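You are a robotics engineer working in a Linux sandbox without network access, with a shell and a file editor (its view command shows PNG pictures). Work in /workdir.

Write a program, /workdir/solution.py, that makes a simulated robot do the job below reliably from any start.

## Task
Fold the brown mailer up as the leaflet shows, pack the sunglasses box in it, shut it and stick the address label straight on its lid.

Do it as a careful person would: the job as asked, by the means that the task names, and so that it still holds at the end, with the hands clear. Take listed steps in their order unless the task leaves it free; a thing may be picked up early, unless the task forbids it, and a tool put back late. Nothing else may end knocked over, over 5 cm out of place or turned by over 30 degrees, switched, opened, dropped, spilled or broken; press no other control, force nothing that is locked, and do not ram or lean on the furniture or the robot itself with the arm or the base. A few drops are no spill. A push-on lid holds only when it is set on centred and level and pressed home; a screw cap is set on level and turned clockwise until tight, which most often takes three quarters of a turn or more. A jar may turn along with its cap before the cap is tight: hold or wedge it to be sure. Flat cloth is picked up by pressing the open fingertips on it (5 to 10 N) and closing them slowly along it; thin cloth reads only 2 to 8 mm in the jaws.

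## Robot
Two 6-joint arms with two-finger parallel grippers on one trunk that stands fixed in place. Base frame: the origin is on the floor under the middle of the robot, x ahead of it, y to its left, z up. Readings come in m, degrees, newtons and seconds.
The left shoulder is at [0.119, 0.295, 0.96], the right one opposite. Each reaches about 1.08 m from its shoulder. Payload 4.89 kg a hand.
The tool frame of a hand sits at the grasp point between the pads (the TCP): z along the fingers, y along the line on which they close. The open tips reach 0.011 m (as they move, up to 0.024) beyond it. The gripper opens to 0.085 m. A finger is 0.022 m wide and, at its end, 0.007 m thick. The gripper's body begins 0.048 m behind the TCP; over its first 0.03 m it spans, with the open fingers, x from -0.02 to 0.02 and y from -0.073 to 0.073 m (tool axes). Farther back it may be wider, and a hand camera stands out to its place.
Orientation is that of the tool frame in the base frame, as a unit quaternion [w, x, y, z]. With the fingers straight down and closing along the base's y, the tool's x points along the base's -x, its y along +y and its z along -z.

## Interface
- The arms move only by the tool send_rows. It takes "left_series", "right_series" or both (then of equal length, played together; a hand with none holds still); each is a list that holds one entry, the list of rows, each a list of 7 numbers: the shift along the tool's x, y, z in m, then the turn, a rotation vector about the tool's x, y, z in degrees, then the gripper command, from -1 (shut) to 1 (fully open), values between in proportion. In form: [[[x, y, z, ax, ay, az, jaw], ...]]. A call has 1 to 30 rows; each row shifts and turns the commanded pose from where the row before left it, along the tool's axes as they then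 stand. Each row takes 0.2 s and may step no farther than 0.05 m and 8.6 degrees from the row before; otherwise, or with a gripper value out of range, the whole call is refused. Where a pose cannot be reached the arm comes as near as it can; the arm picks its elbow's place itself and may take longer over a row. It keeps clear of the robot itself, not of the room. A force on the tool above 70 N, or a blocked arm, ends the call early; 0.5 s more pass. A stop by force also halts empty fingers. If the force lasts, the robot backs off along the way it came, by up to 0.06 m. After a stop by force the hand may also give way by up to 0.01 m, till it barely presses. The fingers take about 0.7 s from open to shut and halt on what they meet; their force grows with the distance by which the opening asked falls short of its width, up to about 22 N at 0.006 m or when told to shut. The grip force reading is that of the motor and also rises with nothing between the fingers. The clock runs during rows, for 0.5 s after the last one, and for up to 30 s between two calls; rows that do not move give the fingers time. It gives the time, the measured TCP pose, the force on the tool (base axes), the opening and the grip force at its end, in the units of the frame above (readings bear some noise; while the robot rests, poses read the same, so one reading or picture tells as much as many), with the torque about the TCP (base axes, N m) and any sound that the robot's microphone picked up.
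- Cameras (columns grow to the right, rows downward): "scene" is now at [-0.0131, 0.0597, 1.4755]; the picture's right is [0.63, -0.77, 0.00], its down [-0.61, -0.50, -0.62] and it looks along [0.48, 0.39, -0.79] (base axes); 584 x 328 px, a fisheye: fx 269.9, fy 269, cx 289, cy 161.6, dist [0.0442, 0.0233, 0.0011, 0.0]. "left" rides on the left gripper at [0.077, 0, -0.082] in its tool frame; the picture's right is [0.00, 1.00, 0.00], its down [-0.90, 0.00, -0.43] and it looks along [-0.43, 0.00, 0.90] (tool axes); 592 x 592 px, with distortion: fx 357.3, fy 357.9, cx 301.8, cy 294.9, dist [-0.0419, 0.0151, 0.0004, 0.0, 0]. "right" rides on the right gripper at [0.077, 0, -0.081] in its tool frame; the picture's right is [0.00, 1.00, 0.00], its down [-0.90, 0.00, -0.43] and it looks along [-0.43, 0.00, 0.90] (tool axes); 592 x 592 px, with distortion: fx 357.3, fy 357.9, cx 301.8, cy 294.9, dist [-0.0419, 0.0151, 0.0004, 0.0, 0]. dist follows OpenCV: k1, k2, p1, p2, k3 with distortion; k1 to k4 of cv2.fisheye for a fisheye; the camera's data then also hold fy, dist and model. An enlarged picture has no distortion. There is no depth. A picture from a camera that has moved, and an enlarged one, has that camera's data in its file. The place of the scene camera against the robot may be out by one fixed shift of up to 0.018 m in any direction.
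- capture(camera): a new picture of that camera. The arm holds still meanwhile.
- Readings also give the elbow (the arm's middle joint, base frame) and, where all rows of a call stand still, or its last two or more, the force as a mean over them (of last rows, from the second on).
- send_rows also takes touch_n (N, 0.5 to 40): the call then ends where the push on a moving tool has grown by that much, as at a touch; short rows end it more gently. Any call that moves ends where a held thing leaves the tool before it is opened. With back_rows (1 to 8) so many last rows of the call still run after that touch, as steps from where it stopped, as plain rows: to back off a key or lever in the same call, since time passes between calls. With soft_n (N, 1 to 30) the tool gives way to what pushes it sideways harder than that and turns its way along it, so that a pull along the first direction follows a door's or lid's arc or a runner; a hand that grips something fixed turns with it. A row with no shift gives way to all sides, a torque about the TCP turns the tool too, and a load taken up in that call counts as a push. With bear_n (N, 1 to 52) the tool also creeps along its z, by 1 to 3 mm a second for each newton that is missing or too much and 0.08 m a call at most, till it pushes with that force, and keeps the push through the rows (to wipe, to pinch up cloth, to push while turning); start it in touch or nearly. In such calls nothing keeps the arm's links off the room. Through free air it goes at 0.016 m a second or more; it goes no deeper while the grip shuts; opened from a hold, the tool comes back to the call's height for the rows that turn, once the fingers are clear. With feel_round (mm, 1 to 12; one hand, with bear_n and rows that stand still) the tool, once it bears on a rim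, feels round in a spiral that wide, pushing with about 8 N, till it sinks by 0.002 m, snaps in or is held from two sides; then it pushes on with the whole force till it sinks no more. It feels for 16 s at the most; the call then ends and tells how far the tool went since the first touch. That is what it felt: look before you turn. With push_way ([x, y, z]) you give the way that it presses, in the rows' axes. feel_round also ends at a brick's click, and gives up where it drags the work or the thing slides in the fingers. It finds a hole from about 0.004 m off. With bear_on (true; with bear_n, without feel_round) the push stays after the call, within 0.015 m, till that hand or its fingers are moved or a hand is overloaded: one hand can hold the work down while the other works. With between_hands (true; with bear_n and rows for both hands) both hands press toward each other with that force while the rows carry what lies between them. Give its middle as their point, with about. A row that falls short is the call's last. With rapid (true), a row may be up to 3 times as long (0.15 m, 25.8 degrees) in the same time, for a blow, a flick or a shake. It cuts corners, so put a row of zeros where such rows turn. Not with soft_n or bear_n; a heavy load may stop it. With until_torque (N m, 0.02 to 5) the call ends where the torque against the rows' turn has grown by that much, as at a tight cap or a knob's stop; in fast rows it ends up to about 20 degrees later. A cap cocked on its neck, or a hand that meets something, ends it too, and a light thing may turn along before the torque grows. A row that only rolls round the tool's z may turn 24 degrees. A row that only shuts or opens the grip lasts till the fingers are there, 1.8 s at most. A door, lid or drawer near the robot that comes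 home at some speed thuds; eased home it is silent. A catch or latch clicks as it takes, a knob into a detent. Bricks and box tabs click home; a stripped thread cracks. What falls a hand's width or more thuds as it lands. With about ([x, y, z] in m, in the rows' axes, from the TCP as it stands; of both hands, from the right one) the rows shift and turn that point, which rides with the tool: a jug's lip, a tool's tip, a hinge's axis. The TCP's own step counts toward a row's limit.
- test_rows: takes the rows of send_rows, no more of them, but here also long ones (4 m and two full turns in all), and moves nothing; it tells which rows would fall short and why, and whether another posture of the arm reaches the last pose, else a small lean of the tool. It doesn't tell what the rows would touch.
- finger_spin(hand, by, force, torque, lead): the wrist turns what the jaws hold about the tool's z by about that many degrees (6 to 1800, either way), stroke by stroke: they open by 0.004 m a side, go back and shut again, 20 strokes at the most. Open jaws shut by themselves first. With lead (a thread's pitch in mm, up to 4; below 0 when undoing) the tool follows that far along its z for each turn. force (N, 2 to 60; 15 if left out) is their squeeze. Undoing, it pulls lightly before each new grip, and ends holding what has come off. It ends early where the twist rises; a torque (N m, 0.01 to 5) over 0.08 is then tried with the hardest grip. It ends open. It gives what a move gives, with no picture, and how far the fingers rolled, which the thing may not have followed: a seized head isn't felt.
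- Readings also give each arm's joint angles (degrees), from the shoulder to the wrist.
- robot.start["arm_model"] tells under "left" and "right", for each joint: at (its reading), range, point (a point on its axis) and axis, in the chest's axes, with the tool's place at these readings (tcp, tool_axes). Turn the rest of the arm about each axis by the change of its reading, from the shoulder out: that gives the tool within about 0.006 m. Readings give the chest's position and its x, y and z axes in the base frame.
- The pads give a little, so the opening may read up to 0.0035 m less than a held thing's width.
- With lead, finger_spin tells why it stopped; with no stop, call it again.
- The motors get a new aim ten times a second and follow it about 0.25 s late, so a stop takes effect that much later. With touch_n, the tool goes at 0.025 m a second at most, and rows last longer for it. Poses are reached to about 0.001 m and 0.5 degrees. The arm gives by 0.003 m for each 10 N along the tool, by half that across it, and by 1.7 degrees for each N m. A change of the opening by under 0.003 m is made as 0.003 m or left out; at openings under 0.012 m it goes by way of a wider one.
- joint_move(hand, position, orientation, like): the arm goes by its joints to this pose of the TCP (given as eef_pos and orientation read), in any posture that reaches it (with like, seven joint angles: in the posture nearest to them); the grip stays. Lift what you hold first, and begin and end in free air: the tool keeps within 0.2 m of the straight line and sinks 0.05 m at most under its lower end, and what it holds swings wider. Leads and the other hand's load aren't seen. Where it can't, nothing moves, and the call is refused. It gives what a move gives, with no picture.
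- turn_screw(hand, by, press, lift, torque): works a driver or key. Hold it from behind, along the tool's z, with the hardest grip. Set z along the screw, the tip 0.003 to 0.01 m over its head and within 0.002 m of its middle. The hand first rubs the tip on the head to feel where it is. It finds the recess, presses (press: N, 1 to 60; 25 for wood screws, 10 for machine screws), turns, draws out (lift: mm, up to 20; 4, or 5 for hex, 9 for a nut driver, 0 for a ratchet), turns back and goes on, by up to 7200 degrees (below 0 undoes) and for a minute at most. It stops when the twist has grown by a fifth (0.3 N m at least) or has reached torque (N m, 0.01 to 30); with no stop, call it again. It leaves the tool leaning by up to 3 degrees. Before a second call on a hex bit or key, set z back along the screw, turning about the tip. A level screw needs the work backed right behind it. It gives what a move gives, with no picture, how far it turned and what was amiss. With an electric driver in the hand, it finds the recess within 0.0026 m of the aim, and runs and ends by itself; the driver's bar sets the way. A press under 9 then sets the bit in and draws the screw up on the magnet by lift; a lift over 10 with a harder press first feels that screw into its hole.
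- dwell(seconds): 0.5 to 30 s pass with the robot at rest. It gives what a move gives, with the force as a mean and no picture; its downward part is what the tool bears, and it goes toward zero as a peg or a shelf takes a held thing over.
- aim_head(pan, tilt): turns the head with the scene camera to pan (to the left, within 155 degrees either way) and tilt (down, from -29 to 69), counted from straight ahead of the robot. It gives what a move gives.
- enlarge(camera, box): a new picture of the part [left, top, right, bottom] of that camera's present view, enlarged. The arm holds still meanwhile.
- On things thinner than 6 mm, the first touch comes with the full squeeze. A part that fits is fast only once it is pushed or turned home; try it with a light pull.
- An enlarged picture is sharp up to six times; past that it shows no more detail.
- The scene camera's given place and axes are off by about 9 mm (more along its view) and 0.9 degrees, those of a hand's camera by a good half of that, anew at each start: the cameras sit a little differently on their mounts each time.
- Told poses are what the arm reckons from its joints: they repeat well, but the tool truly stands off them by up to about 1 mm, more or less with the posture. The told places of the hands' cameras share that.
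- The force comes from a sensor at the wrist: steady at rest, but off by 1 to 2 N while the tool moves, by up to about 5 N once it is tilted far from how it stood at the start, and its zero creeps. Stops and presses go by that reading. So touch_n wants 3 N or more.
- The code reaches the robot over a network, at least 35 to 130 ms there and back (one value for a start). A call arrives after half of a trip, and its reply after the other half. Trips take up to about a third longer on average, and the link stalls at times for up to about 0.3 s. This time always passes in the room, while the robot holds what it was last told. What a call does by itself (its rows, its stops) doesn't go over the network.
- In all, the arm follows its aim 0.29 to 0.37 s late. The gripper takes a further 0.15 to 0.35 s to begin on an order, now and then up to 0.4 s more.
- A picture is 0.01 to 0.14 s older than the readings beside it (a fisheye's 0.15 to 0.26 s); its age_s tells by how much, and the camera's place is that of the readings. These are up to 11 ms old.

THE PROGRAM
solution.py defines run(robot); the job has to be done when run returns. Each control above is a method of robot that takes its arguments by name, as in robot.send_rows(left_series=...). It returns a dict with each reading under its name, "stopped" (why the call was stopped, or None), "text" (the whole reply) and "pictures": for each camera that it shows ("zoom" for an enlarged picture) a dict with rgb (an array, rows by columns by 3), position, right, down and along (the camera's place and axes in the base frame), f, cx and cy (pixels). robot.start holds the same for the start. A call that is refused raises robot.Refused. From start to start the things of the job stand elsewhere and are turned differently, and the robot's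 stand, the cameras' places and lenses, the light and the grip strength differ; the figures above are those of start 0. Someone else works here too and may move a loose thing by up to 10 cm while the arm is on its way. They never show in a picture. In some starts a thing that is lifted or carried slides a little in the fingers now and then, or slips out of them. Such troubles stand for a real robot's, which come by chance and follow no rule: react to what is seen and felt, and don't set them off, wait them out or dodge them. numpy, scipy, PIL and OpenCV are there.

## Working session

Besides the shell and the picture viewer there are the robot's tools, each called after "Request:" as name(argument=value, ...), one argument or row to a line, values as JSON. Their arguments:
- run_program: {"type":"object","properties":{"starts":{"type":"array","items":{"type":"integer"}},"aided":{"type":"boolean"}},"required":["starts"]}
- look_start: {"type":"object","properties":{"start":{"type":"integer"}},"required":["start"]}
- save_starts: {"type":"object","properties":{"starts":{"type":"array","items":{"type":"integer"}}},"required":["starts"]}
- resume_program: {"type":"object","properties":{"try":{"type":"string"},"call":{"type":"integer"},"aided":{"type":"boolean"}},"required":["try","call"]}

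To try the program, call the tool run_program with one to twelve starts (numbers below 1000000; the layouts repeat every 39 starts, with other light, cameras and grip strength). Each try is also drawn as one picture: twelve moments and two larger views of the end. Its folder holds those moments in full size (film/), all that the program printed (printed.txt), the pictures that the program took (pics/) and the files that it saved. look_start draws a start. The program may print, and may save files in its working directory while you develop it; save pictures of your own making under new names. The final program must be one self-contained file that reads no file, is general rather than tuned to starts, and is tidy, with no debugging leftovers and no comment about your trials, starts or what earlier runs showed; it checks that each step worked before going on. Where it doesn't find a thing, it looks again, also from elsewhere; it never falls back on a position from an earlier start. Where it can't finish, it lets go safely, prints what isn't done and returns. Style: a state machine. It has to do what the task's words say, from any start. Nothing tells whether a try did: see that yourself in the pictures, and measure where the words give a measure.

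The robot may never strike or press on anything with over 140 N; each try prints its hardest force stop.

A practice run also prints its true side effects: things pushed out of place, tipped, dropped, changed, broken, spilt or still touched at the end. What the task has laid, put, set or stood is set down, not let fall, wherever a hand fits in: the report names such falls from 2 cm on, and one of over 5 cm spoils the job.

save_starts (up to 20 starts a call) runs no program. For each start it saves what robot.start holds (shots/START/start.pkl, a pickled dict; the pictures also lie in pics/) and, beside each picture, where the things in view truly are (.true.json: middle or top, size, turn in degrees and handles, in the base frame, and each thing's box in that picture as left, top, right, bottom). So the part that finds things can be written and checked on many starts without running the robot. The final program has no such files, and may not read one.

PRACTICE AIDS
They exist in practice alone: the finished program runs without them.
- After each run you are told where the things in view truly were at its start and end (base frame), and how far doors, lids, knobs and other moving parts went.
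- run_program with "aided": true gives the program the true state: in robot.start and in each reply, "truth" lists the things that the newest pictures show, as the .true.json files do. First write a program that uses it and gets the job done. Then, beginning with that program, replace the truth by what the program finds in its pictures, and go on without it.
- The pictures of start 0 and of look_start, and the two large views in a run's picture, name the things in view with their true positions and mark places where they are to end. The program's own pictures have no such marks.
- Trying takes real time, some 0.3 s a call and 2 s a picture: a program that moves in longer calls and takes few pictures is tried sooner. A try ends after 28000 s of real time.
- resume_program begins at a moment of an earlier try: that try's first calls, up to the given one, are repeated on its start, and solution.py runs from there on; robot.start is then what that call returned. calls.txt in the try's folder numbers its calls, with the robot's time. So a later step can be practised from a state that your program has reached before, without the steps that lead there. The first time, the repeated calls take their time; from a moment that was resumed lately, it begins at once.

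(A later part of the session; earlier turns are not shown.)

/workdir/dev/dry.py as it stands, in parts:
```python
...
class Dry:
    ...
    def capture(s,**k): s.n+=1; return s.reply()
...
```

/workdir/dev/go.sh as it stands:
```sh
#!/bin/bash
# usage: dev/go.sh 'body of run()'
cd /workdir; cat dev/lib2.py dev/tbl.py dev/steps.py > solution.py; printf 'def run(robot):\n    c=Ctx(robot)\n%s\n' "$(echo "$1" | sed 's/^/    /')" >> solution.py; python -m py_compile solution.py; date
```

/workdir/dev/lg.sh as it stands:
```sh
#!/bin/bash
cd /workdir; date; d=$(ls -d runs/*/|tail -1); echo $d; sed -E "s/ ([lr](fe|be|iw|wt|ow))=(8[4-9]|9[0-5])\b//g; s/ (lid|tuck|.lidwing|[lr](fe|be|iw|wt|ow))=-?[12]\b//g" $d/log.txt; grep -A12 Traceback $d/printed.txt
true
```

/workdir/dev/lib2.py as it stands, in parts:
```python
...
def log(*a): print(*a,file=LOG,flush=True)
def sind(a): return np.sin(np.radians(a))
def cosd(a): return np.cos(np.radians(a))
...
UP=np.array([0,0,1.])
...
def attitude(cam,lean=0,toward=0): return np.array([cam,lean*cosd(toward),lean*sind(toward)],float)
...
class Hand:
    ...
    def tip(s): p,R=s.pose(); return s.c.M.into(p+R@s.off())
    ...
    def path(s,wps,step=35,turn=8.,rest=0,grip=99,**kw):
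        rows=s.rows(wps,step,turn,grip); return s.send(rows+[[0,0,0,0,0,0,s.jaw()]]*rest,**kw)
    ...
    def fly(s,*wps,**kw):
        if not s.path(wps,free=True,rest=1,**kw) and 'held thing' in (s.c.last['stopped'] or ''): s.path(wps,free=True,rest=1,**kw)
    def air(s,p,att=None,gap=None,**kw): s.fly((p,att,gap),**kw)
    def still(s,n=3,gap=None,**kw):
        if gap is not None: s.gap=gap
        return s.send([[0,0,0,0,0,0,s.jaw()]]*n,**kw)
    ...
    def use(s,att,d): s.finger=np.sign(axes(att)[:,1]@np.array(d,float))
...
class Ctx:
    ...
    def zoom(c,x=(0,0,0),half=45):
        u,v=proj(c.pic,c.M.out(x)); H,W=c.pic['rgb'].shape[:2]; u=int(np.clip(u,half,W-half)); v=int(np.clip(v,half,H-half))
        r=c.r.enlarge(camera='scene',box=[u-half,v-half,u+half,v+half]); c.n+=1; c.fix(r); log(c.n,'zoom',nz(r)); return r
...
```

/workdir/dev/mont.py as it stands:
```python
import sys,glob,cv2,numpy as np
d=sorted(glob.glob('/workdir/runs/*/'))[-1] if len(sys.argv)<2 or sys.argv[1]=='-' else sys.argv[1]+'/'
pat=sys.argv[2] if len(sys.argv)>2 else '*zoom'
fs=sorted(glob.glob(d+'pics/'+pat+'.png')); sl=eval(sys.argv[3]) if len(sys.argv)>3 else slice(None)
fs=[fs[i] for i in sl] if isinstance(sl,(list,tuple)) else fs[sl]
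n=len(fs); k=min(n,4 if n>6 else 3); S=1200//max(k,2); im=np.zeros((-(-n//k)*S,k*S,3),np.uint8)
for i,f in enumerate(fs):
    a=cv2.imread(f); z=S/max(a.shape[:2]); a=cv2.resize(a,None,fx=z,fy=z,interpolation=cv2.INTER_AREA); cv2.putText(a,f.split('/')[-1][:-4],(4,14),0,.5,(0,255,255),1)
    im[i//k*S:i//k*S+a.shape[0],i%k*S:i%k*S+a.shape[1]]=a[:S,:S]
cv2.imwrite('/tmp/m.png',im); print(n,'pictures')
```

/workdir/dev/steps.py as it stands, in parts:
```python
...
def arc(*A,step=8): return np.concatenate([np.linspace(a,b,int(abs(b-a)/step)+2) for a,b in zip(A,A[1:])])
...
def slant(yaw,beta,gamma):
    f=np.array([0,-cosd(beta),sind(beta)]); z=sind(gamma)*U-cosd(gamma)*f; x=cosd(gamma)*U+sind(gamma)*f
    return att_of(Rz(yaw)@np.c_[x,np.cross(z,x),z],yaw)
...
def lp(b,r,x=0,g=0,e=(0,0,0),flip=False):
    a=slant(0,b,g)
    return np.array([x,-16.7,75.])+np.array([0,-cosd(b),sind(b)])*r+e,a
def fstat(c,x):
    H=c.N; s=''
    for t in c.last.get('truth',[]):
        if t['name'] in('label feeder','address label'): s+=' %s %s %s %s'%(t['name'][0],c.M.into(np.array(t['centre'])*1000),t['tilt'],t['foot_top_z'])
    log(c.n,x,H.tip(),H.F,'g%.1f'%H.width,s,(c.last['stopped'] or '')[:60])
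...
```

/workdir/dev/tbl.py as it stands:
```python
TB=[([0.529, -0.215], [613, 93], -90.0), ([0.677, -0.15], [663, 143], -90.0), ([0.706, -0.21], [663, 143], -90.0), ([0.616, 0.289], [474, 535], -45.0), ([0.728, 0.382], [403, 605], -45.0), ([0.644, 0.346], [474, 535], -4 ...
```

```bash
cd /workdir; for s in 34 17 3 18; do echo == $s; cut -c1-150 runs/039_start$s/log.txt; grep -A8 Traceback runs/039_start$s/printed.txt; done
```

```text
== 34
2 at [  0.1 -26.   76.9] [-2.9  1.1 -1.6] g46.4  a [ 0.  0. 75.] 0 [0.814, 0.816] l [ 0.3 32.9 37. ] 0 [0.74, 0.815] 
3 pinched [  0.2 -22.5  79.8] [-2.6  1.3 -0.9] g0.4  a [ 0.  0. 85.] 0 [0.814, 0.835] l [ 0.3 32.9 37. ] 0 [0.74, 0.815] 
4 beta 50 [  0.2 -21.4  81.2] [-1.2  0.7  1.8] g0.4  a [ 0.  0. 88.] 0 [0.814, 0.841] l [ 0.3 32.9 37. ] 0 [0.74, 0.815] 
5  pull 2 [  0.3 -21.4  81.2] [-0.6  5.3 -1.8] g0.4  a [ 0.  0. 88.] 0 [0.814, 0.841] l [ 0.3 32.9 37. ] 0 [0.74, 0.815] 
6  pull 4 [  0.3 -21.4  81.2] [-0.1  7.4 -3.3] g0.4  a [ 0.  0. 88.] 0 [0.814, 0.841] l [ 0.3 32.9 37. ] 0 [0.74, 0.815] 
8 beta 65 [  0.2 -19.8  82.2] [-1.2  1.4  2.9] g0.4  a [ 0.  0. 90.] 0 [0.814, 0.846] l [ 0.3 32.9 37. ] 0 [0.74, 0.815] 
9  pull 2 [  0.1 -20.   82.6] [-1.5  3.7  0.3] g0.4  a [ 0.  0. 90.] 0 [0.814, 0.846] l [ 0.3 32.9 37. ] 0 [0.74, 0.815] 
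10  pull 4 [ -0.2 -20.4  84. ] [-1.7  3.6 -0.5] g0.4  a [ 0.  0. 90.] 0 [0.814, 0.846] l [ 0.3 32.9 37. ] 0 [0.74, 0.815] 
11  pull 6 [ -0.4 -21.7  86. ] [-1.6  4.9 -0.9] g0.4  a [ 0.  0. 90.] 0 [0.814, 0.846] l [ 0.3 32.9 37. ] 0 [0.74, 0.815] 
12  pull 8 [ -0.6 -22.2  87.4] [-2.5  3.6 -0.4] g0.4  a [ 0.  0. 90.] 0 [0.814, 0.846] l [ 0.3 32.9 37. ] 0 [0.74, 0.815] 
13  pull 11 [ -0.9 -23.5  90.1] [-1.6  4.6 -1.7] g0.4  a [ 0.  0. 90.] 0 [0.814, 0.846] l [ 0.3 32.9 37. ] 0 [0.74, 0.815] 
14  pull 14 [ -0.6 -24.8  92.4] [-2.7  4.9 -1.3] g0.4  a [ 0.  0. 90.] 0 [0.814, 0.846] l [ 0.3 32.9 37. ] 0 [0.74, 0.815] 
15 lifted [  0.2  -9.2 171.8] [-1.2  0.9 -0.1] g0.0  a [  1.1 -29.1  78. ] 2 [0.816, 0.819] l [ 1.   2.8 39. ] 2 [0.74, 0.818] stopped in row 11 (left
16 opened [ -0.1  -9.8 172.7] [-2.   1.3 -0.5] g40.1  a [  1.1 -29.1  78. ] 2 [0.816, 0.819] l [ 1.   2.8 39. ] 2 [0.74, 0.818] 
== 17
2 at [-35.2 -26.4  77.4] [-1.9 -1.4  0.5] g45.1  a [ 0.  0. 75.] 0 [0.814, 0.816] l [ 0.3 32.9 37. ] 0 [0.74, 0.815] 
3 pinched [-34.8 -22.7  79.6] [-2.8 -3.5  2.6] g0.4  a [ 1.3  0.6 85. ] 0 [0.814, 0.835] l [ 0.3 32.9 37. ] 0 [0.74, 0.815] 
4 beta 35 [-34.8 -22.7  79.6] [-2.9 -3.3  2.8] g0.4  a [ 1.3  0.6 85. ] 0 [0.814, 0.835] l [ 0.3 32.9 37. ] 0 [0.74, 0.815] 
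5  pull 2 [-34.9 -22.7  79.7] [-1.7  1.7  1.3] g0.4  a [ 1.3  0.6 85. ] 0 [0.814, 0.835] l [ 0.3 32.9 37. ] 0 [0.74, 0.815] 
6  pull 4 [-35.  -22.7  79.7] [-0.4  5.  -0.6] g0.4  a [ 1.3  0.6 85. ] 0 [0.814, 0.835] l [ 0.3 32.9 37. ] 0 [0.74, 0.815] 
7  pull 6 [-35.6 -23.7  80. ] [-0.1  7.8 -2.6] g0.4  a [ 0.9 -0.3 85. ] 0 [0.814, 0.835] l [-0.1 32.  37. ] 0 [0.74, 0.815] 
9 beta 50 [-35.5 -22.5  81.1] [-2.4 -6.5  3.4] g0.4  a [ 2.2  0.3 88. ] 0 [0.814, 0.841] l [-0.1 32.  37. ] 0 [0.74, 0.815] 
10  pull 2 [-35.4 -22.4  81. ] [-1.8 -3.9  0.8] g0.4  a [ 2.2  0.3 88. ] 0 [0.814, 0.841] l [-0.1 32.  37. ] 0 [0.74, 0.815] 
11  pull 4 [-35.5 -22.3  80.9] [-0.5  1.9 -3.7] g0.4  a [ 2.2  0.3 88. ] 0 [0.814, 0.842] l [-0.1 32.  37. ] 0 [0.74, 0.815] 
12  pull 6 [-35.6 -22.2  80.9] [ 0.5  5.  -7.6] g0.4  a [ 2.2  0.3 88. ] 0 [0.814, 0.842] l [-0.1 32.  37. ] 0 [0.74, 0.815] 
14 beta 65 [-35.4 -20.4  81.5] [-1.9 -4.9  1.3] g0.4  a [ 3.5  0.9 90. ] 0 [0.814, 0.846] l [-0.1 32.  37. ] 0 [0.74, 0.815] 
15  pull 2 [-35.3 -20.3  81.7] [-1.  -3.9 -1.5] g0.4  a [ 3.5  0.9 90. ] 0 [0.814, 0.846] l [-0.1 32.  37. ] 0 [0.74, 0.815] 
16  pull 4 [-35.3 -21.5  83.5] [-0.8 -4.  -2.5] g0.4  a [ 3.5  0.9 90. ] 0 [0.814, 0.846] l [-0.1 32.  37. ] 0 [0.74, 0.815] 
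17  pull 6 [-35.3 -22.2  85.6] [-1.  -3.9 -3.3] g0.4  a [ 3.5  0.9 90. ] 0 [0.814, 0.846] l [-0.1 32.  37. ] 0 [0.74, 0.815] 
18  pull 8 [-35.1 -23.1  87.3] [-0.9 -3.7 -3.3] g0.4  a [ 3.5  0.9 90. ] 0 [0.814, 0.846] l [-0.1 32.  37. ] 0 [0.74, 0.815] 
19  pull 11 [-35.2 -24.4  90.1] [-0.9 -3.6 -3.6] g0.4  a [ 3.5  0.9 90. ] 0 [0.814, 0.847] l [-0.1 32.  37. ] 0 [0.74, 0.815] 
20  pull 14 [-35.2 -25.4  93. ] [-1.5 -2.4 -1.9] g0.4  a [ 3.5  0.9 90. ] 0 [0.814, 0.846] l [-0.1 32.  37. ] 0 [0.74, 0.815] 
21 lifted [-35.1  -5.3 183.3] [-0.9 -0.4 -0.3] g0.4  a [ -0.8   6.7 146. ] 72 [0.838, 0.935] l [-0.1 32.  37. ] 0 [0.74, 0.815] 
22 opened [-35.1  -6.1 184.8] [-1.1 -0.4 -0.1] g40.0  a [-24.3 -31.6 131. ] 89 [0.806, 0.936] l [-0.1 32.  37. ] 0 [0.74, 0.815] 
== 3
2 at [  0.1 -32.7  81.5] [ 0.3  2.3 -2.2] g45.2  a [ 0.  0. 75.] 0 [0.814, 0.816] l [-0.2 33.  37. ] 0 [0.74, 0.815] 
3 pinched [ -0.2 -28.9  85.1] [-0.2  1.9  0.9] g0.4  a [ 0.  0. 85.] 0 [0.814, 0.835] l [-0.2 33.  37. ] 0 [0.74, 0.815] 
4 beta 90 [ -0.  -17.1  91.1] [-0.4  1.8 -1.7] g0.4  a [ 1.  0. 92.] 0 [0.814, 0.849] l [-0.2 33.  37. ] 0 [0.74, 0.815] 
5  pull 2 [  0.2 -16.7  91.9] [ 0.4  1.9 -3.1] g0.4  a [ 1.  0. 92.] 0 [0.814, 0.849] l [-0.2 33.  37. ] 0 [0.74, 0.815] 
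6  pull 4 [  0.5 -16.8  93.8] [ 0.4  1.5 -3.2] g0.4  a [ 1.  0. 92.] 0 [0.814, 0.849] l [-0.2 33.  37. ] 0 [0.74, 0.815] 
7  pull 6 [  0.5 -17.   95.7] [ 0.4  2.  -2.8] g0.4  a [ 1.  0. 92.] 0 [0.814, 0.849] l [-0.2 33.  37. ] 0 [0.74, 0.815] 
8  pull 8 [  0.6 -16.7  97.9] [ 0.2  1.7 -3.8] g0.4  a [ 1.  0. 92.] 0 [0.814, 0.849] l [-0.2 33.  37. ] 0 [0.74, 0.815] 
9  pull 11 [  0.2 -17.  100.7] [-0.2  0.8 -3.6] g0.4  a [ 1.  0. 92.] 0 [0.814, 0.849] l [-0.2 33.  37. ] 0 [0.74, 0.815] 
10  pull 14 [  0.4 -17.  103.7] [ 0.9  1.1 -2.7] g0.4  a [ 1.  0. 92.] 0 [0.814, 0.849] l [-0.2 33.  37. ] 0 [0.74, 0.815] 
11 lifted [  0.1   2.3 185.5] [ 0.2  2.2 -1.1] g0.0  a [  3.  -28.9  75. ] 0 [0.814, 0.816] l [ 0.9  3.  37. ] 0 [0.74, 0.815] stopped in row 11 (righ
12 opened [ -0.9   2.2 186.4] [ 0.2  2.  -1.1] g40.2  a [  3.  -28.9  75. ] 0 [0.814, 0.816] l [ 0.9  3.  37. ] 0 [0.74, 0.815] 
== 18
2 at [-34.9 -33.1  81. ] [-1.3  0.9  1.8] g45.9  a [ 0.  0. 75.] 0 [0.814, 0.816] l [ 0.8 32.1 37. ] 0 [0.74, 0.815] 
3 pinched [-34.5 -29.4  84. ] [-1.1  1.5  4.3] g0.3  a [ 1.   0.1 84. ] 0 [0.814, 0.835] l [ 0.8 32.1 37. ] 0 [0.74, 0.815] 
4 beta 90 [-35.  -17.1  90.8] [-2.  -2.7  0.2] g0.3  a [ 2.   0.1 92. ] 0 [0.814, 0.849] l [ 0.8 32.1 37. ] 0 [0.74, 0.815] 
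5  pull 2 [-34.5 -17.2  92. ] [-0.3 -1.  -0.8] g0.3  a [ 2.   0.1 92. ] 0 [0.814, 0.849] l [ 0.8 32.1 37. ] 0 [0.74, 0.815] 
6  pull 4 [-34.7 -17.2  94.4] [-0.2 -0.4 -0.3] g0.3  a [ 2.   0.1 92. ] 1 [0.814, 0.851] l [ 0.8 32.1 37. ] 0 [0.74, 0.815] 
7  pull 6 [-34.7 -17.2  96.3] [-0.4  0.5  0.1] g0.3  a [ 2.   0.1 93. ] 4 [0.814, 0.852] l [ 0.8 32.1 37. ] 0 [0.74, 0.815] 
8  pull 8 [-34.5 -17.1  98.1] [-0.4  0.5 -0.2] g0.3  a [ 2.   0.1 94. ] 7 [0.814, 0.854] l [ 0.8 32.1 37. ] 0 [0.74, 0.815] 
9  pull 11 [-34.4 -17.4 101.1] [ 0.5 -0.3 -0.6] g0.3  a [ 2.   0.1 95. ] 12 [0.814, 0.856] l [ 0.8 32.1 37. ] 0 [0.74, 0.815] 
10  pull 14 [-34.4 -17.3 104. ] [-0.1 -0.4  0.2] g0.3  a [ 2.1 -0.9 97. ] 18 [0.814, 0.859] l [ 0.8 32.1 37. ] 0 [0.74, 0.815] 
11 lifted [-34.8   3.8 194. ] [ 0.  -0.2 -0.1] g0.3  a [  1.8   3.1 159. ] 90 [0.848, 0.951] l [ 0.8 32.1 37. ] 0 [0.74, 0.815] 
12 opened [-35.9   3.8 195.2] [-0.4 -0.5  0.2] g40.0  a [-17.8  -3.3 144. ] 120 [0.826, 0.942] l [ 0.8 32.1 37. ] 0 [0.74, 0.815] 
```

```bash
cd /workdir
cat >> dev/steps.py <<'E'
def take(c,Lb,g=45,x=-35):
    M=c.M; c.M=Lb; H=c.N; H.finger=0; r=7+11*sind(g); p,a=lp(35,r,x,g)
    H.fly((np.r_[H.tip()[:2],220],),(p+(-40*sind(g),-70,130),a,46),(p+(0,-45,8),),(p+(0,-4,-2),)); fstat(c,'at')
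    H.path([(p,a,0)],grip=6,rest=5); fstat(c,'pinched')
    H.path([lp(k,r,x,g) for k in arc(35,90,step=5)],turn=5,rest=3); fstat(c,'upright')
    H.path([lp(90,r+14,x,g)],rest=2,step=2); fstat(c,' pull')
    H.path([lp(90,r+14,x,g,e=(0,30,60)),lp(90,r+14,x,g,e=(0,30,130))],step=8,rest=3); fstat(c,'lifted'); c.M=M
def lay(c,g=45,u0=15,x=-35,zl=65.5,end=40):
    H=c.N; W=c.Fa; s=W.side; r=9+11*sind(g); f=lambda b: np.array([0,-cosd(b),sind(b)]); E=np.array([u0+x,51.5,zl])
    P=lambda b,b2,z=0: (E+66.7*f(b)+r*f(b2)+UP*z,slant(0,b2,g))
    H.fly(P(90,90,110),P(90,90,15)); W.air((s*230,-40,190),attitude(90-90*s+90*s,55,90-90*s-0),85); fstat(c,'hanging'); c.r.capture(camera=W.h); c.n+=1; c.zoom((0,0,100),30)
    H.path([P(90,90,0)],step=4,rest=2); fstat(c,'touch')
    for b0,b1 in((90,70),(70,end)):
        H.path([P(b,b) for b in arc(b0,b1,step=5)],turn=5,rest=2); fstat(c,'b %d'%b1); c.r.capture(camera=W.h); c.n+=1
    for b0,b1 in((end,20),(20,2)):
        H.path([P(b,end) for b in arc(b0,b1,step=4)],rest=2); fstat(c,'b %d'%b1); c.r.capture(camera=W.h); c.n+=1
    c.zoom((0,0,66),25); log('LAID',c.n)
E
dev/go.sh 'c.M=Frame((650,-234),-72); c.N,c.Fa=c.R,c.L; c.zoom(); take(c,Frame((771,-518),-73)); lay(c)'
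```

```text
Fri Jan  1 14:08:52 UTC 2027
```

Request:
resume_program(
  try="runs/033_start2",
  call=278,
  aided=true,
)

```text
start 2: the program ran to its end; ended at 775 s after 22 calls; force stops 0; side effects: po goods broken; po label is still touched; picture: runs/040_start2/film.png
truly, at the start (base frame, m): brown mailer middle [0.529, -0.215, 0.741], turned -86.0 degrees; sunglasses box middle [0.608, -0.525, 0.758], turned -19.0 degrees; brown mailer inside top [0.533, -0.215, 0.743], turned -86.0 degrees; address label middle [0.771, -0.518, 0.815], turned -73.0 degrees; brown mailer right front ear middle [0.448, -0.341, 0.741], turned to -0.0 degrees (shut 90.0, open 0.0); brown mailer right inner wall middle [0.542, -0.414, 0.741], turned to 0.0 degrees (shut 90.0, open 0.0); brown mailer right wall top middle [0.539, -0.38, 0.741], turned to 0.0 degrees (shut 90.0, open 0.0); brown mailer right outer wall middle [0.537, -0.345, 0.741], turned to -0.0 degrees (shut 90.0, open 0.0); brown mailer left wall top middle [0.519, -0.05, 0.741], turned to 0.0 degrees (shut 90.0, open 0.0); brown mailer left inner wall middle [0.517, -0.016, 0.741], turned to 0.0 degrees (shut 90.0, open 0.0); brown mailer left outer wall middle [0.521, -0.085, 0.741], turned to -0.0 degrees (shut 90.0, open 0.0); brown mailer left back ear middle [0.611, -0.089, 0.741], turned to 0.0 degrees (shut 90.0, open 0.0); ear grip middle [0.613, 0.093, 0.764], turned -90.0 degrees; brow pad middle [0.543, 0.093, 0.754], turned -90.0 degrees; brown mailer left front ear middle [0.433, -0.1, 0.741], turned to -0.0 degrees (shut 90.0, open 0.0); side shield middle [0.686, 0.093, 0.772], turned -90.0 degrees
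truly, at the end (base frame, m): brown mailer middle [0.647, -0.234, 0.741], turned -73.0 degrees; sunglasses box middle [0.658, -0.231, 0.761], turned -73.0 degrees; address label middle [0.685, -0.234, 0.852], turned -63.0 degrees; brown mailer lid middle [0.648, -0.234, 0.802], turned to 91.1 degrees (shut 90.0, open 0.0); brown mailer left wall top middle [0.62, -0.143, 0.804], turned to 92.6 degrees (shut 90.0, open 0.0); brown mailer left lid wing middle [0.623, -0.151, 0.779], turned to 92.2 degrees (shut 90.0, open 0.0); brown mailer left inner wall middle [0.621, -0.146, 0.773], turned to 86.8 degrees (shut 90.0, open 0.0); brown mailer back wall middle [0.703, -0.217, 0.773], turned to 91.1 degrees (shut 90.0, open 0.0); brown mailer left outer wall middle [0.619, -0.139, 0.773], turned to 89.6 degrees (shut 90.0, open 0.0); brown mailer left front ear middle [0.588, -0.152, 0.772], turned to 89.5 degrees (shut 90.0, open 0.0); brown mailer tuck flap middle [0.593, -0.25, 0.772], turned to 88.5 degrees (shut 90.0, open 0.0); brown mailer front wall middle [0.59, -0.251, 0.773], turned to 89.2 degrees (shut 90.0, open 0.0); brown mailer right wall top middle [0.675, -0.325, 0.805], turned to 84.6 degrees (shut 90.0, open 0.0); brown mailer right lid wing middle [0.673, -0.317, 0.779], turned to 89.8 degrees (shut 90.0, open 0.0); brown mailer right inner wall middle [0.674, -0.321, 0.774], turned to 94.7 degrees (shut 90.0, open 0.0); brown mailer right outer wall middle [0.676, -0.328, 0.773], turned to 89.6 degrees (shut 90.0, open 0.0)
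truly, parts that move: brown mailer right front ear turns from 90 (shut) to 0 (open) degrees: -0 at the start, -0 to 89.5 on the way, 89.5 at the end; brown mailer right inner wall turns from 90 (shut) to 0 (open) degrees: 0 at the start, 0 to 94.7 on the way, 94.7 at the end; brown mailer right wall top turns from 90 (shut) to 0 (open) degrees: 0 at the start, 0 to 84.6 on the way, 84.6 at the end; brown mailer right outer wall turns from 90 (shut) to 0 (open) degrees: -0 at the start, -0 to 89.6 on the way, 89.6 at the end; brown mailer left wall top turns from 90 (shut) to 0 (open) degrees: 0 at the start, 0 to 92.7 on the way, 92.6 at the end; brown mailer left inner wall turns from 90 (shut) to 0 (open) degrees: 0 at the start, 0 to 86.8 on the way, 86.8 at the end; brown mailer left outer wall turns from 90 (shut) to 0 (open) degrees: -0 at the start, -0 to 90.4 on the way, 89.6 at the end; brown mailer left back ear turns from 90 (shut) to 0 (open) degrees: 0 at the start, 0 to 0 on the way, 0 at the end
```

```bash
cd /workdir; dev/lg.sh | cut -c1-170; python dev/mont.py - '*' 'slice(-8,None)'
```

```text
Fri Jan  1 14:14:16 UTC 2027
runs/040_start2/
  moved [-0.9 -2.9] -1.0
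2 zoom bw=91 fw=89 llidwing=92 lid=91 rlidwing=90 tuck=88
3 at [-35.  -33.7  80.8] [-0.7 -2.8  1.3] g46.4  a [ 0.  0. 75.] 0 [0.814, 0.816] l [-0.5 32.6 37. ] 0 [0.74, 0.815] 
4 pinched [-35.  -28.6  83.9] [-0.7 -1.9  1.7] g0.4  a [ 0.6  1.9 85. ] 0 [0.814, 0.835] l [-0.5 32.6 37. ] 0 [0.74, 0.815] 
5 upright [-35.  -16.7  90.6] [-1.4 -4.1 -0.2] g0.4  a [ 1.2  3.8 92. ] 0 [0.814, 0.849] l [-0.5 32.6 37. ] 0 [0.74, 0.815] 
6  pull [-34.1 -16.2 104.9] [-0.6 -1.8 -0.3] g0.4  a [ 1.5  4.8 99. ] 16 [0.815, 0.862] l [-0.5 32.6 37. ] 0 [0.74, 0.815] 
7 lifted [-35.1  13.2 234.4] [-0.5 -1.5 -0.9] g0.4  a [ -2.5  12.3 197. ] 90 [0.883, 0.991] l [-0.5 32.6 37. ] 0 [0.74, 0.815] 
10 hanging [-19.9  51.7 164.8] [-0.2 -1.1 -0.3] g0.4  a [ 12.6  51.6 127. ] 90 [0.813, 0.922] 
12 zoom bw=91 fw=89 llidwing=92 lid=91 rlidwing=90 tuck=88
13 touch [-20.1  51.7 149.5] [-1.  -0.8  0. ] g0.4  a [ 12.4  61.  115. ] 76 [0.804, 0.907] 
14 b 70 [-19.5  23.  144.3] [-0.1 -1.6  0.3] g0.4  a [ 11.   39.5 113. ] 58 [0.806, 0.9] 
  ! 16 ['right hand out of reach, approached as far as the arm can: row 4 (row 4: the arm would meet the other arm; short by 0.004 m and 2.0 degrees)']
  stop: 16 
16 b 40 [-19.9  18.5 142.5] [-0.2 -1.3  0.3] g0.4  a [ 11.1  36.3 112. ] 54 [0.806, 0.898] 
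  ! 18 ['right hand out of reach, approached as far as the arm can: row 1 (row 1: the arm would meet the other arm; short by 0.009 m and 5.0 degrees)']
  stop: 18 
18 b 20 [-19.8  18.6 142.5] [-0.3 -1.6  0.1] g0.4  a [ 11.1  36.3 112. ] 54 [0.806, 0.898] 
  ! 20 ['right hand out of reach, approached as far as the arm can: row 1 (row 1: the arm would meet the other arm; short by 0.014 m and 5.0 degrees)']
  stop: 20 
20 b 2 [-19.8  18.6 142.5] [-0.3 -1.3  0.3] g0.4  a [ 11.1  36.3 112. ] 54 [0.806, 0.898] 
22 zoom bw=91 fw=89 llidwing=92 lid=91 rlidwing=90 tuck=88
LAID 22
8 pictures
```

View /tmp/m.png

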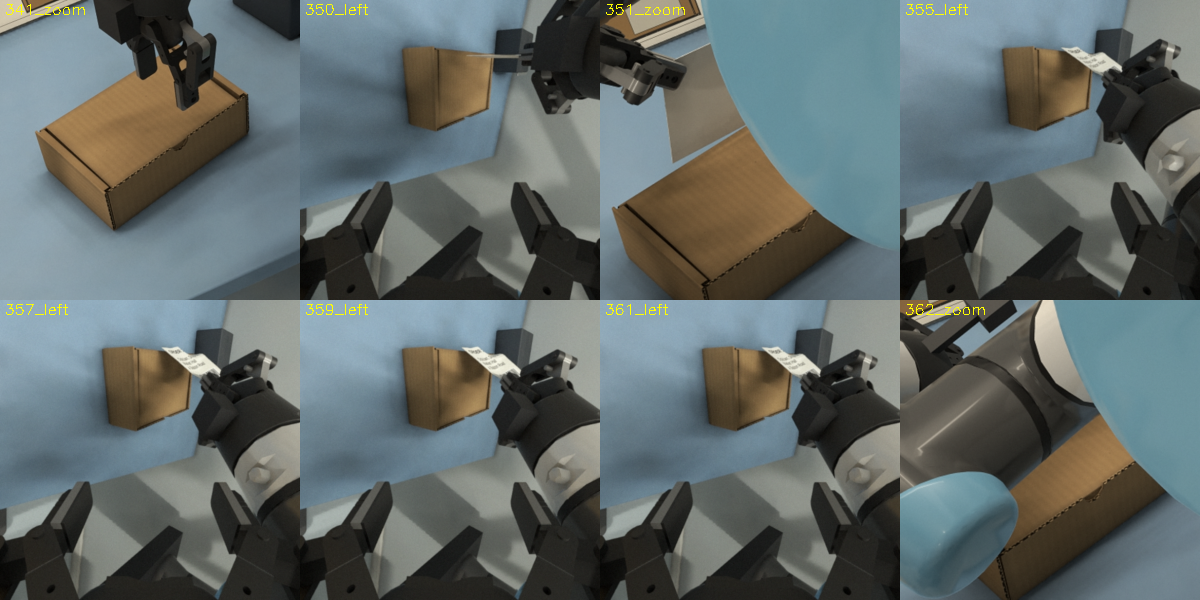

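```bash
cd /workdir
cat >> dev/steps.py <<'E'
def lay(c,g=50,r=17.6,u0=15,x=-35.6,zl=65,end=42):
    H=c.N; W=c.Fa; H.gap=0; H.finger=0; f=lambda b: np.array([0,-cosd(b),sind(b)]); E=np.array([u0+x,51.5,zl])
    P=lambda b,b2,z=0: (E+66.7*f(b)+r*f(b2)+UP*z,slant(0,b2,g))
    def shot(x): fstat(c,x); c.r.capture(camera=H.h); c.n+=1
    H.fly(P(90,90,110),P(60,60,40),P(end,end,22)); shot('hanging')
    H.path([P(end,end,0)],step=4,rest=2); shot('touch')
    for b0,b1 in((end,20),(20,1)):
        H.path([P(b,end) for b in arc(b0,b1,step=4)],rest=2); shot('b %d'%b1)
    H.path([P(1,b) for b in arc(end,110,step=6)],rest=2); shot('up'); p,a=P(1,110)
    H.use(a,-V); H.path([(p,a,18)],grip=5,rest=3); fstat(c,'gap 18')
    H.still(6,bear_n=6,push_way=-UP); shot('press'); H.use(a,V); p=H.tip()-UP*1.5
    for gap in (30,45,70): H.path([(p,a,gap)],grip=4,rest=3); shot('gap')
    H.air(p+UP*60); shot('off'); c.zoom((0,0,66),25); log('LAID',c.n)
E
dev/go.sh 'c.M=Frame((647,-234),-73); c.N,c.Fa=c.R,c.L; lay(c)'; sed -n 276,292p runs/040_start2/calls.txt
```

```text
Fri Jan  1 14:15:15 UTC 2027
276 726.6 s send_rows
277 731.3 s send_rows
278 731.5 s enlarge
279 731.6 s capture
280 731.8 s enlarge
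281 737.0 s send_rows
282 741.9 s send_rows
283 748.3 s send_rows
284 750.8 s send_rows
285 755.8 s send_rows
286 759.1 s send_rows
287 765.8 s send_rows
288 766.7 s send_rows
289 766.9 s capture
290 767.0 s enlarge
291 768.9 s send_rows
292 771.2 s send_rows
```

Request:
resume_program(
  try="runs/040_start2",
  call=285,
  aided=true,
)

```text
start 2: the program ran to its end; ended at 786 s after 23 calls; force stops 0; side effects: po goods broken; picture: runs/041_start2/film.png
truly, at the start (base frame, m): brown mailer middle [0.529, -0.215, 0.741], turned -86.0 degrees; sunglasses box middle [0.608, -0.525, 0.758], turned -19.0 degrees; brown mailer inside top [0.533, -0.215, 0.743], turned -86.0 degrees; address label middle [0.771, -0.518, 0.815], turned -73.0 degrees; brown mailer right front ear middle [0.448, -0.341, 0.741], turned to -0.0 degrees (shut 90.0, open 0.0); brown mailer right inner wall middle [0.542, -0.414, 0.741], turned to 0.0 degrees (shut 90.0, open 0.0); brown mailer right wall top middle [0.539, -0.38, 0.741], turned to 0.0 degrees (shut 90.0, open 0.0); brown mailer right outer wall middle [0.537, -0.345, 0.741], turned to -0.0 degrees (shut 90.0, open 0.0); brown mailer left wall top middle [0.519, -0.05, 0.741], turned to 0.0 degrees (shut 90.0, open 0.0); brown mailer left inner wall middle [0.517, -0.016, 0.741], turned to 0.0 degrees (shut 90.0, open 0.0); brown mailer left outer wall middle [0.521, -0.085, 0.741], turned to -0.0 degrees (shut 90.0, open 0.0); brown mailer left back ear middle [0.611, -0.089, 0.741], turned to 0.0 degrees (shut 90.0, open 0.0); ear grip middle [0.613, 0.093, 0.764], turned -90.0 degrees; brow pad middle [0.543, 0.093, 0.754], turned -90.0 degrees; brown mailer left front ear middle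 [0.433, -0.1, 0.741], turned to -0.0 degrees (shut 90.0, open 0.0); side shield middle [0.686, 0.093, 0.772], turned -90.0 degrees
truly, at the end (base frame, m): brown mailer middle [0.644, -0.234, 0.741], turned -73.0 degrees; address label middle [0.65, -0.248, 0.804], turned -73.0 degrees; brown mailer lid middle [0.645, -0.233, 0.802], turned to 91.3 degrees (shut 90.0, open 0.0); brown mailer left wall top middle [0.617, -0.142, 0.804], turned to 92.6 degrees (shut 90.0, open 0.0); brown mailer left lid wing middle [0.62, -0.151, 0.779], turned to 92.2 degrees (shut 90.0, open 0.0); brown mailer tuck flap middle [0.59, -0.25, 0.772], turned to 88.3 degrees (shut 90.0, open 0.0); brown mailer front wall middle [0.588, -0.251, 0.773], turned to 89.3 degrees (shut 90.0, open 0.0); brown mailer left inner wall middle [0.618, -0.146, 0.773], turned to 86.8 degrees (shut 90.0, open 0.0); brown mailer left front ear middle [0.586, -0.152, 0.772], turned to 89.5 degrees (shut 90.0, open 0.0); brown mailer left outer wall middle [0.616, -0.139, 0.773], turned to 89.6 degrees (shut 90.0, open 0.0); brown mailer back wall middle [0.7, -0.217, 0.773], turned to 91.0 degrees (shut 90.0, open 0.0); brown mailer right wall top middle [0.672, -0.325, 0.805], turned to 84.6 degrees (shut 90.0, open 0.0); brown mailer right lid wing middle [0.67, -0.317, 0.779], turned to 89.8 degrees (shut 90.0, open 0.0); brown mailer right inner wall middle [0.671, -0.321, 0.774], turned to 94.7 degrees (shut 90.0, open 0.0); brown mailer right outer wall middle [0.673, -0.328, 0.773], turned to 89.6 degrees (shut 90.0, open 0.0); brow pad middle [0.543, 0.179, 0.754], turned -90.0 degrees
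truly, parts that move: brown mailer right front ear turns from 90 (shut) to 0 (open) degrees: -0 at the start, -0 to 89.5 on the way, 89.5 at the end; brown mailer right inner wall turns from 90 (shut) to 0 (open) degrees: 0 at the start, 0 to 94.7 on the way, 94.7 at the end; brown mailer right wall top turns from 90 (shut) to 0 (open) degrees: 0 at the start, 0 to 84.6 on the way, 84.6 at the end; brown mailer right outer wall turns from 90 (shut) to 0 (open) degrees: -0 at the start, -0 to 89.6 on the way, 89.6 at the end; brown mailer left wall top turns from 90 (shut) to 0 (open) degrees: 0 at the start, 0 to 92.6 on the way, 92.6 at the end; brown mailer left inner wall turns from 90 (shut) to 0 (open) degrees: 0 at the start, 0 to 86.8 on the way, 86.8 at the end; brown mailer left outer wall turns from 90 (shut) to 0 (open) degrees: -0 at the start, -0 to 89.6 on the way, 89.6 at the end; brown mailer left back ear turns from 90 (shut) to 0 (open) degrees: 0 at the start, 0 to 0 on the way, 0 at the end
```

```bash
cd /workdir; dev/lg.sh | cut -c1-170; python dev/mont.py - '*' 'slice(-11,None)'
```

```text
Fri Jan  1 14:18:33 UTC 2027
runs/041_start2/
2 hanging [-20.5 -11.3 144.3] [-1.1 -2.8  1. ] g0.4  a [ 14.1   5.1 115. ] 55 [0.812, 0.899] 
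4 touch [-21.  -11.4 121.9] [-0.7 -2.5  1.4] g0.4  a [14.8 14.3 99. ] 41 [0.806, 0.873] 
6 b 20 [-20.4 -24.5 100.6] [-0.8 -2.   1.3] g0.4  a [15.9  7.7 89. ] 22 [0.806, 0.852] 
8 b 1 [-20.6 -27.9  78.6] [-0.7 -2.1  1.2] g0.4  a [16.6  6.4 77. ] 3 [0.804, 0.83] 
10 up [-20.6  -9.3  83.7] [-1.3 -1.8 -1.4] g0.4  a [17.3  5.2 81. ] 2 [0.804, 0.838] 
12 gap 18 [-20.3  -8.9  84.1] [-1.6 -1.4 -0.9] g17.6  a [16.9  7.4 81. ] 3 [0.804, 0.838] 
13 press [-20.6  -8.4  78.9] [-0.1 -0.2  5.4] g17.6  a [16.9  7.4 78. ] 2 [0.802, 0.833] 
15 gap [-20.6   9.6  72.1] [-0.2  1.   6.2] g30.8  a [16.9  7.4 79. ] 2 [0.802, 0.837] 
17 gap [-20.8   8.7  71.2] [-2.  -0.   4.9] g41.6  a [17.   4.2 79. ] 2 [0.802, 0.836] 
19 gap [-21.3   8.1  70.6] [-1. -1.  4.] g71.5  a [14.3 -1.2 64. ] 2 [0.802, 0.806] 
21 off [-20.4   7.3 129.2] [-1.4 -1.  -0.9] g70.8  a [14.3 -1.2 64. ] 2 [0.802, 0.806] 
  moved [-0.9 -2.9] 0.0
23 zoom bw=91 fw=89 llidwing=92 lid=91 rlidwing=90 tuck=88
LAID 23
11 pictures
```

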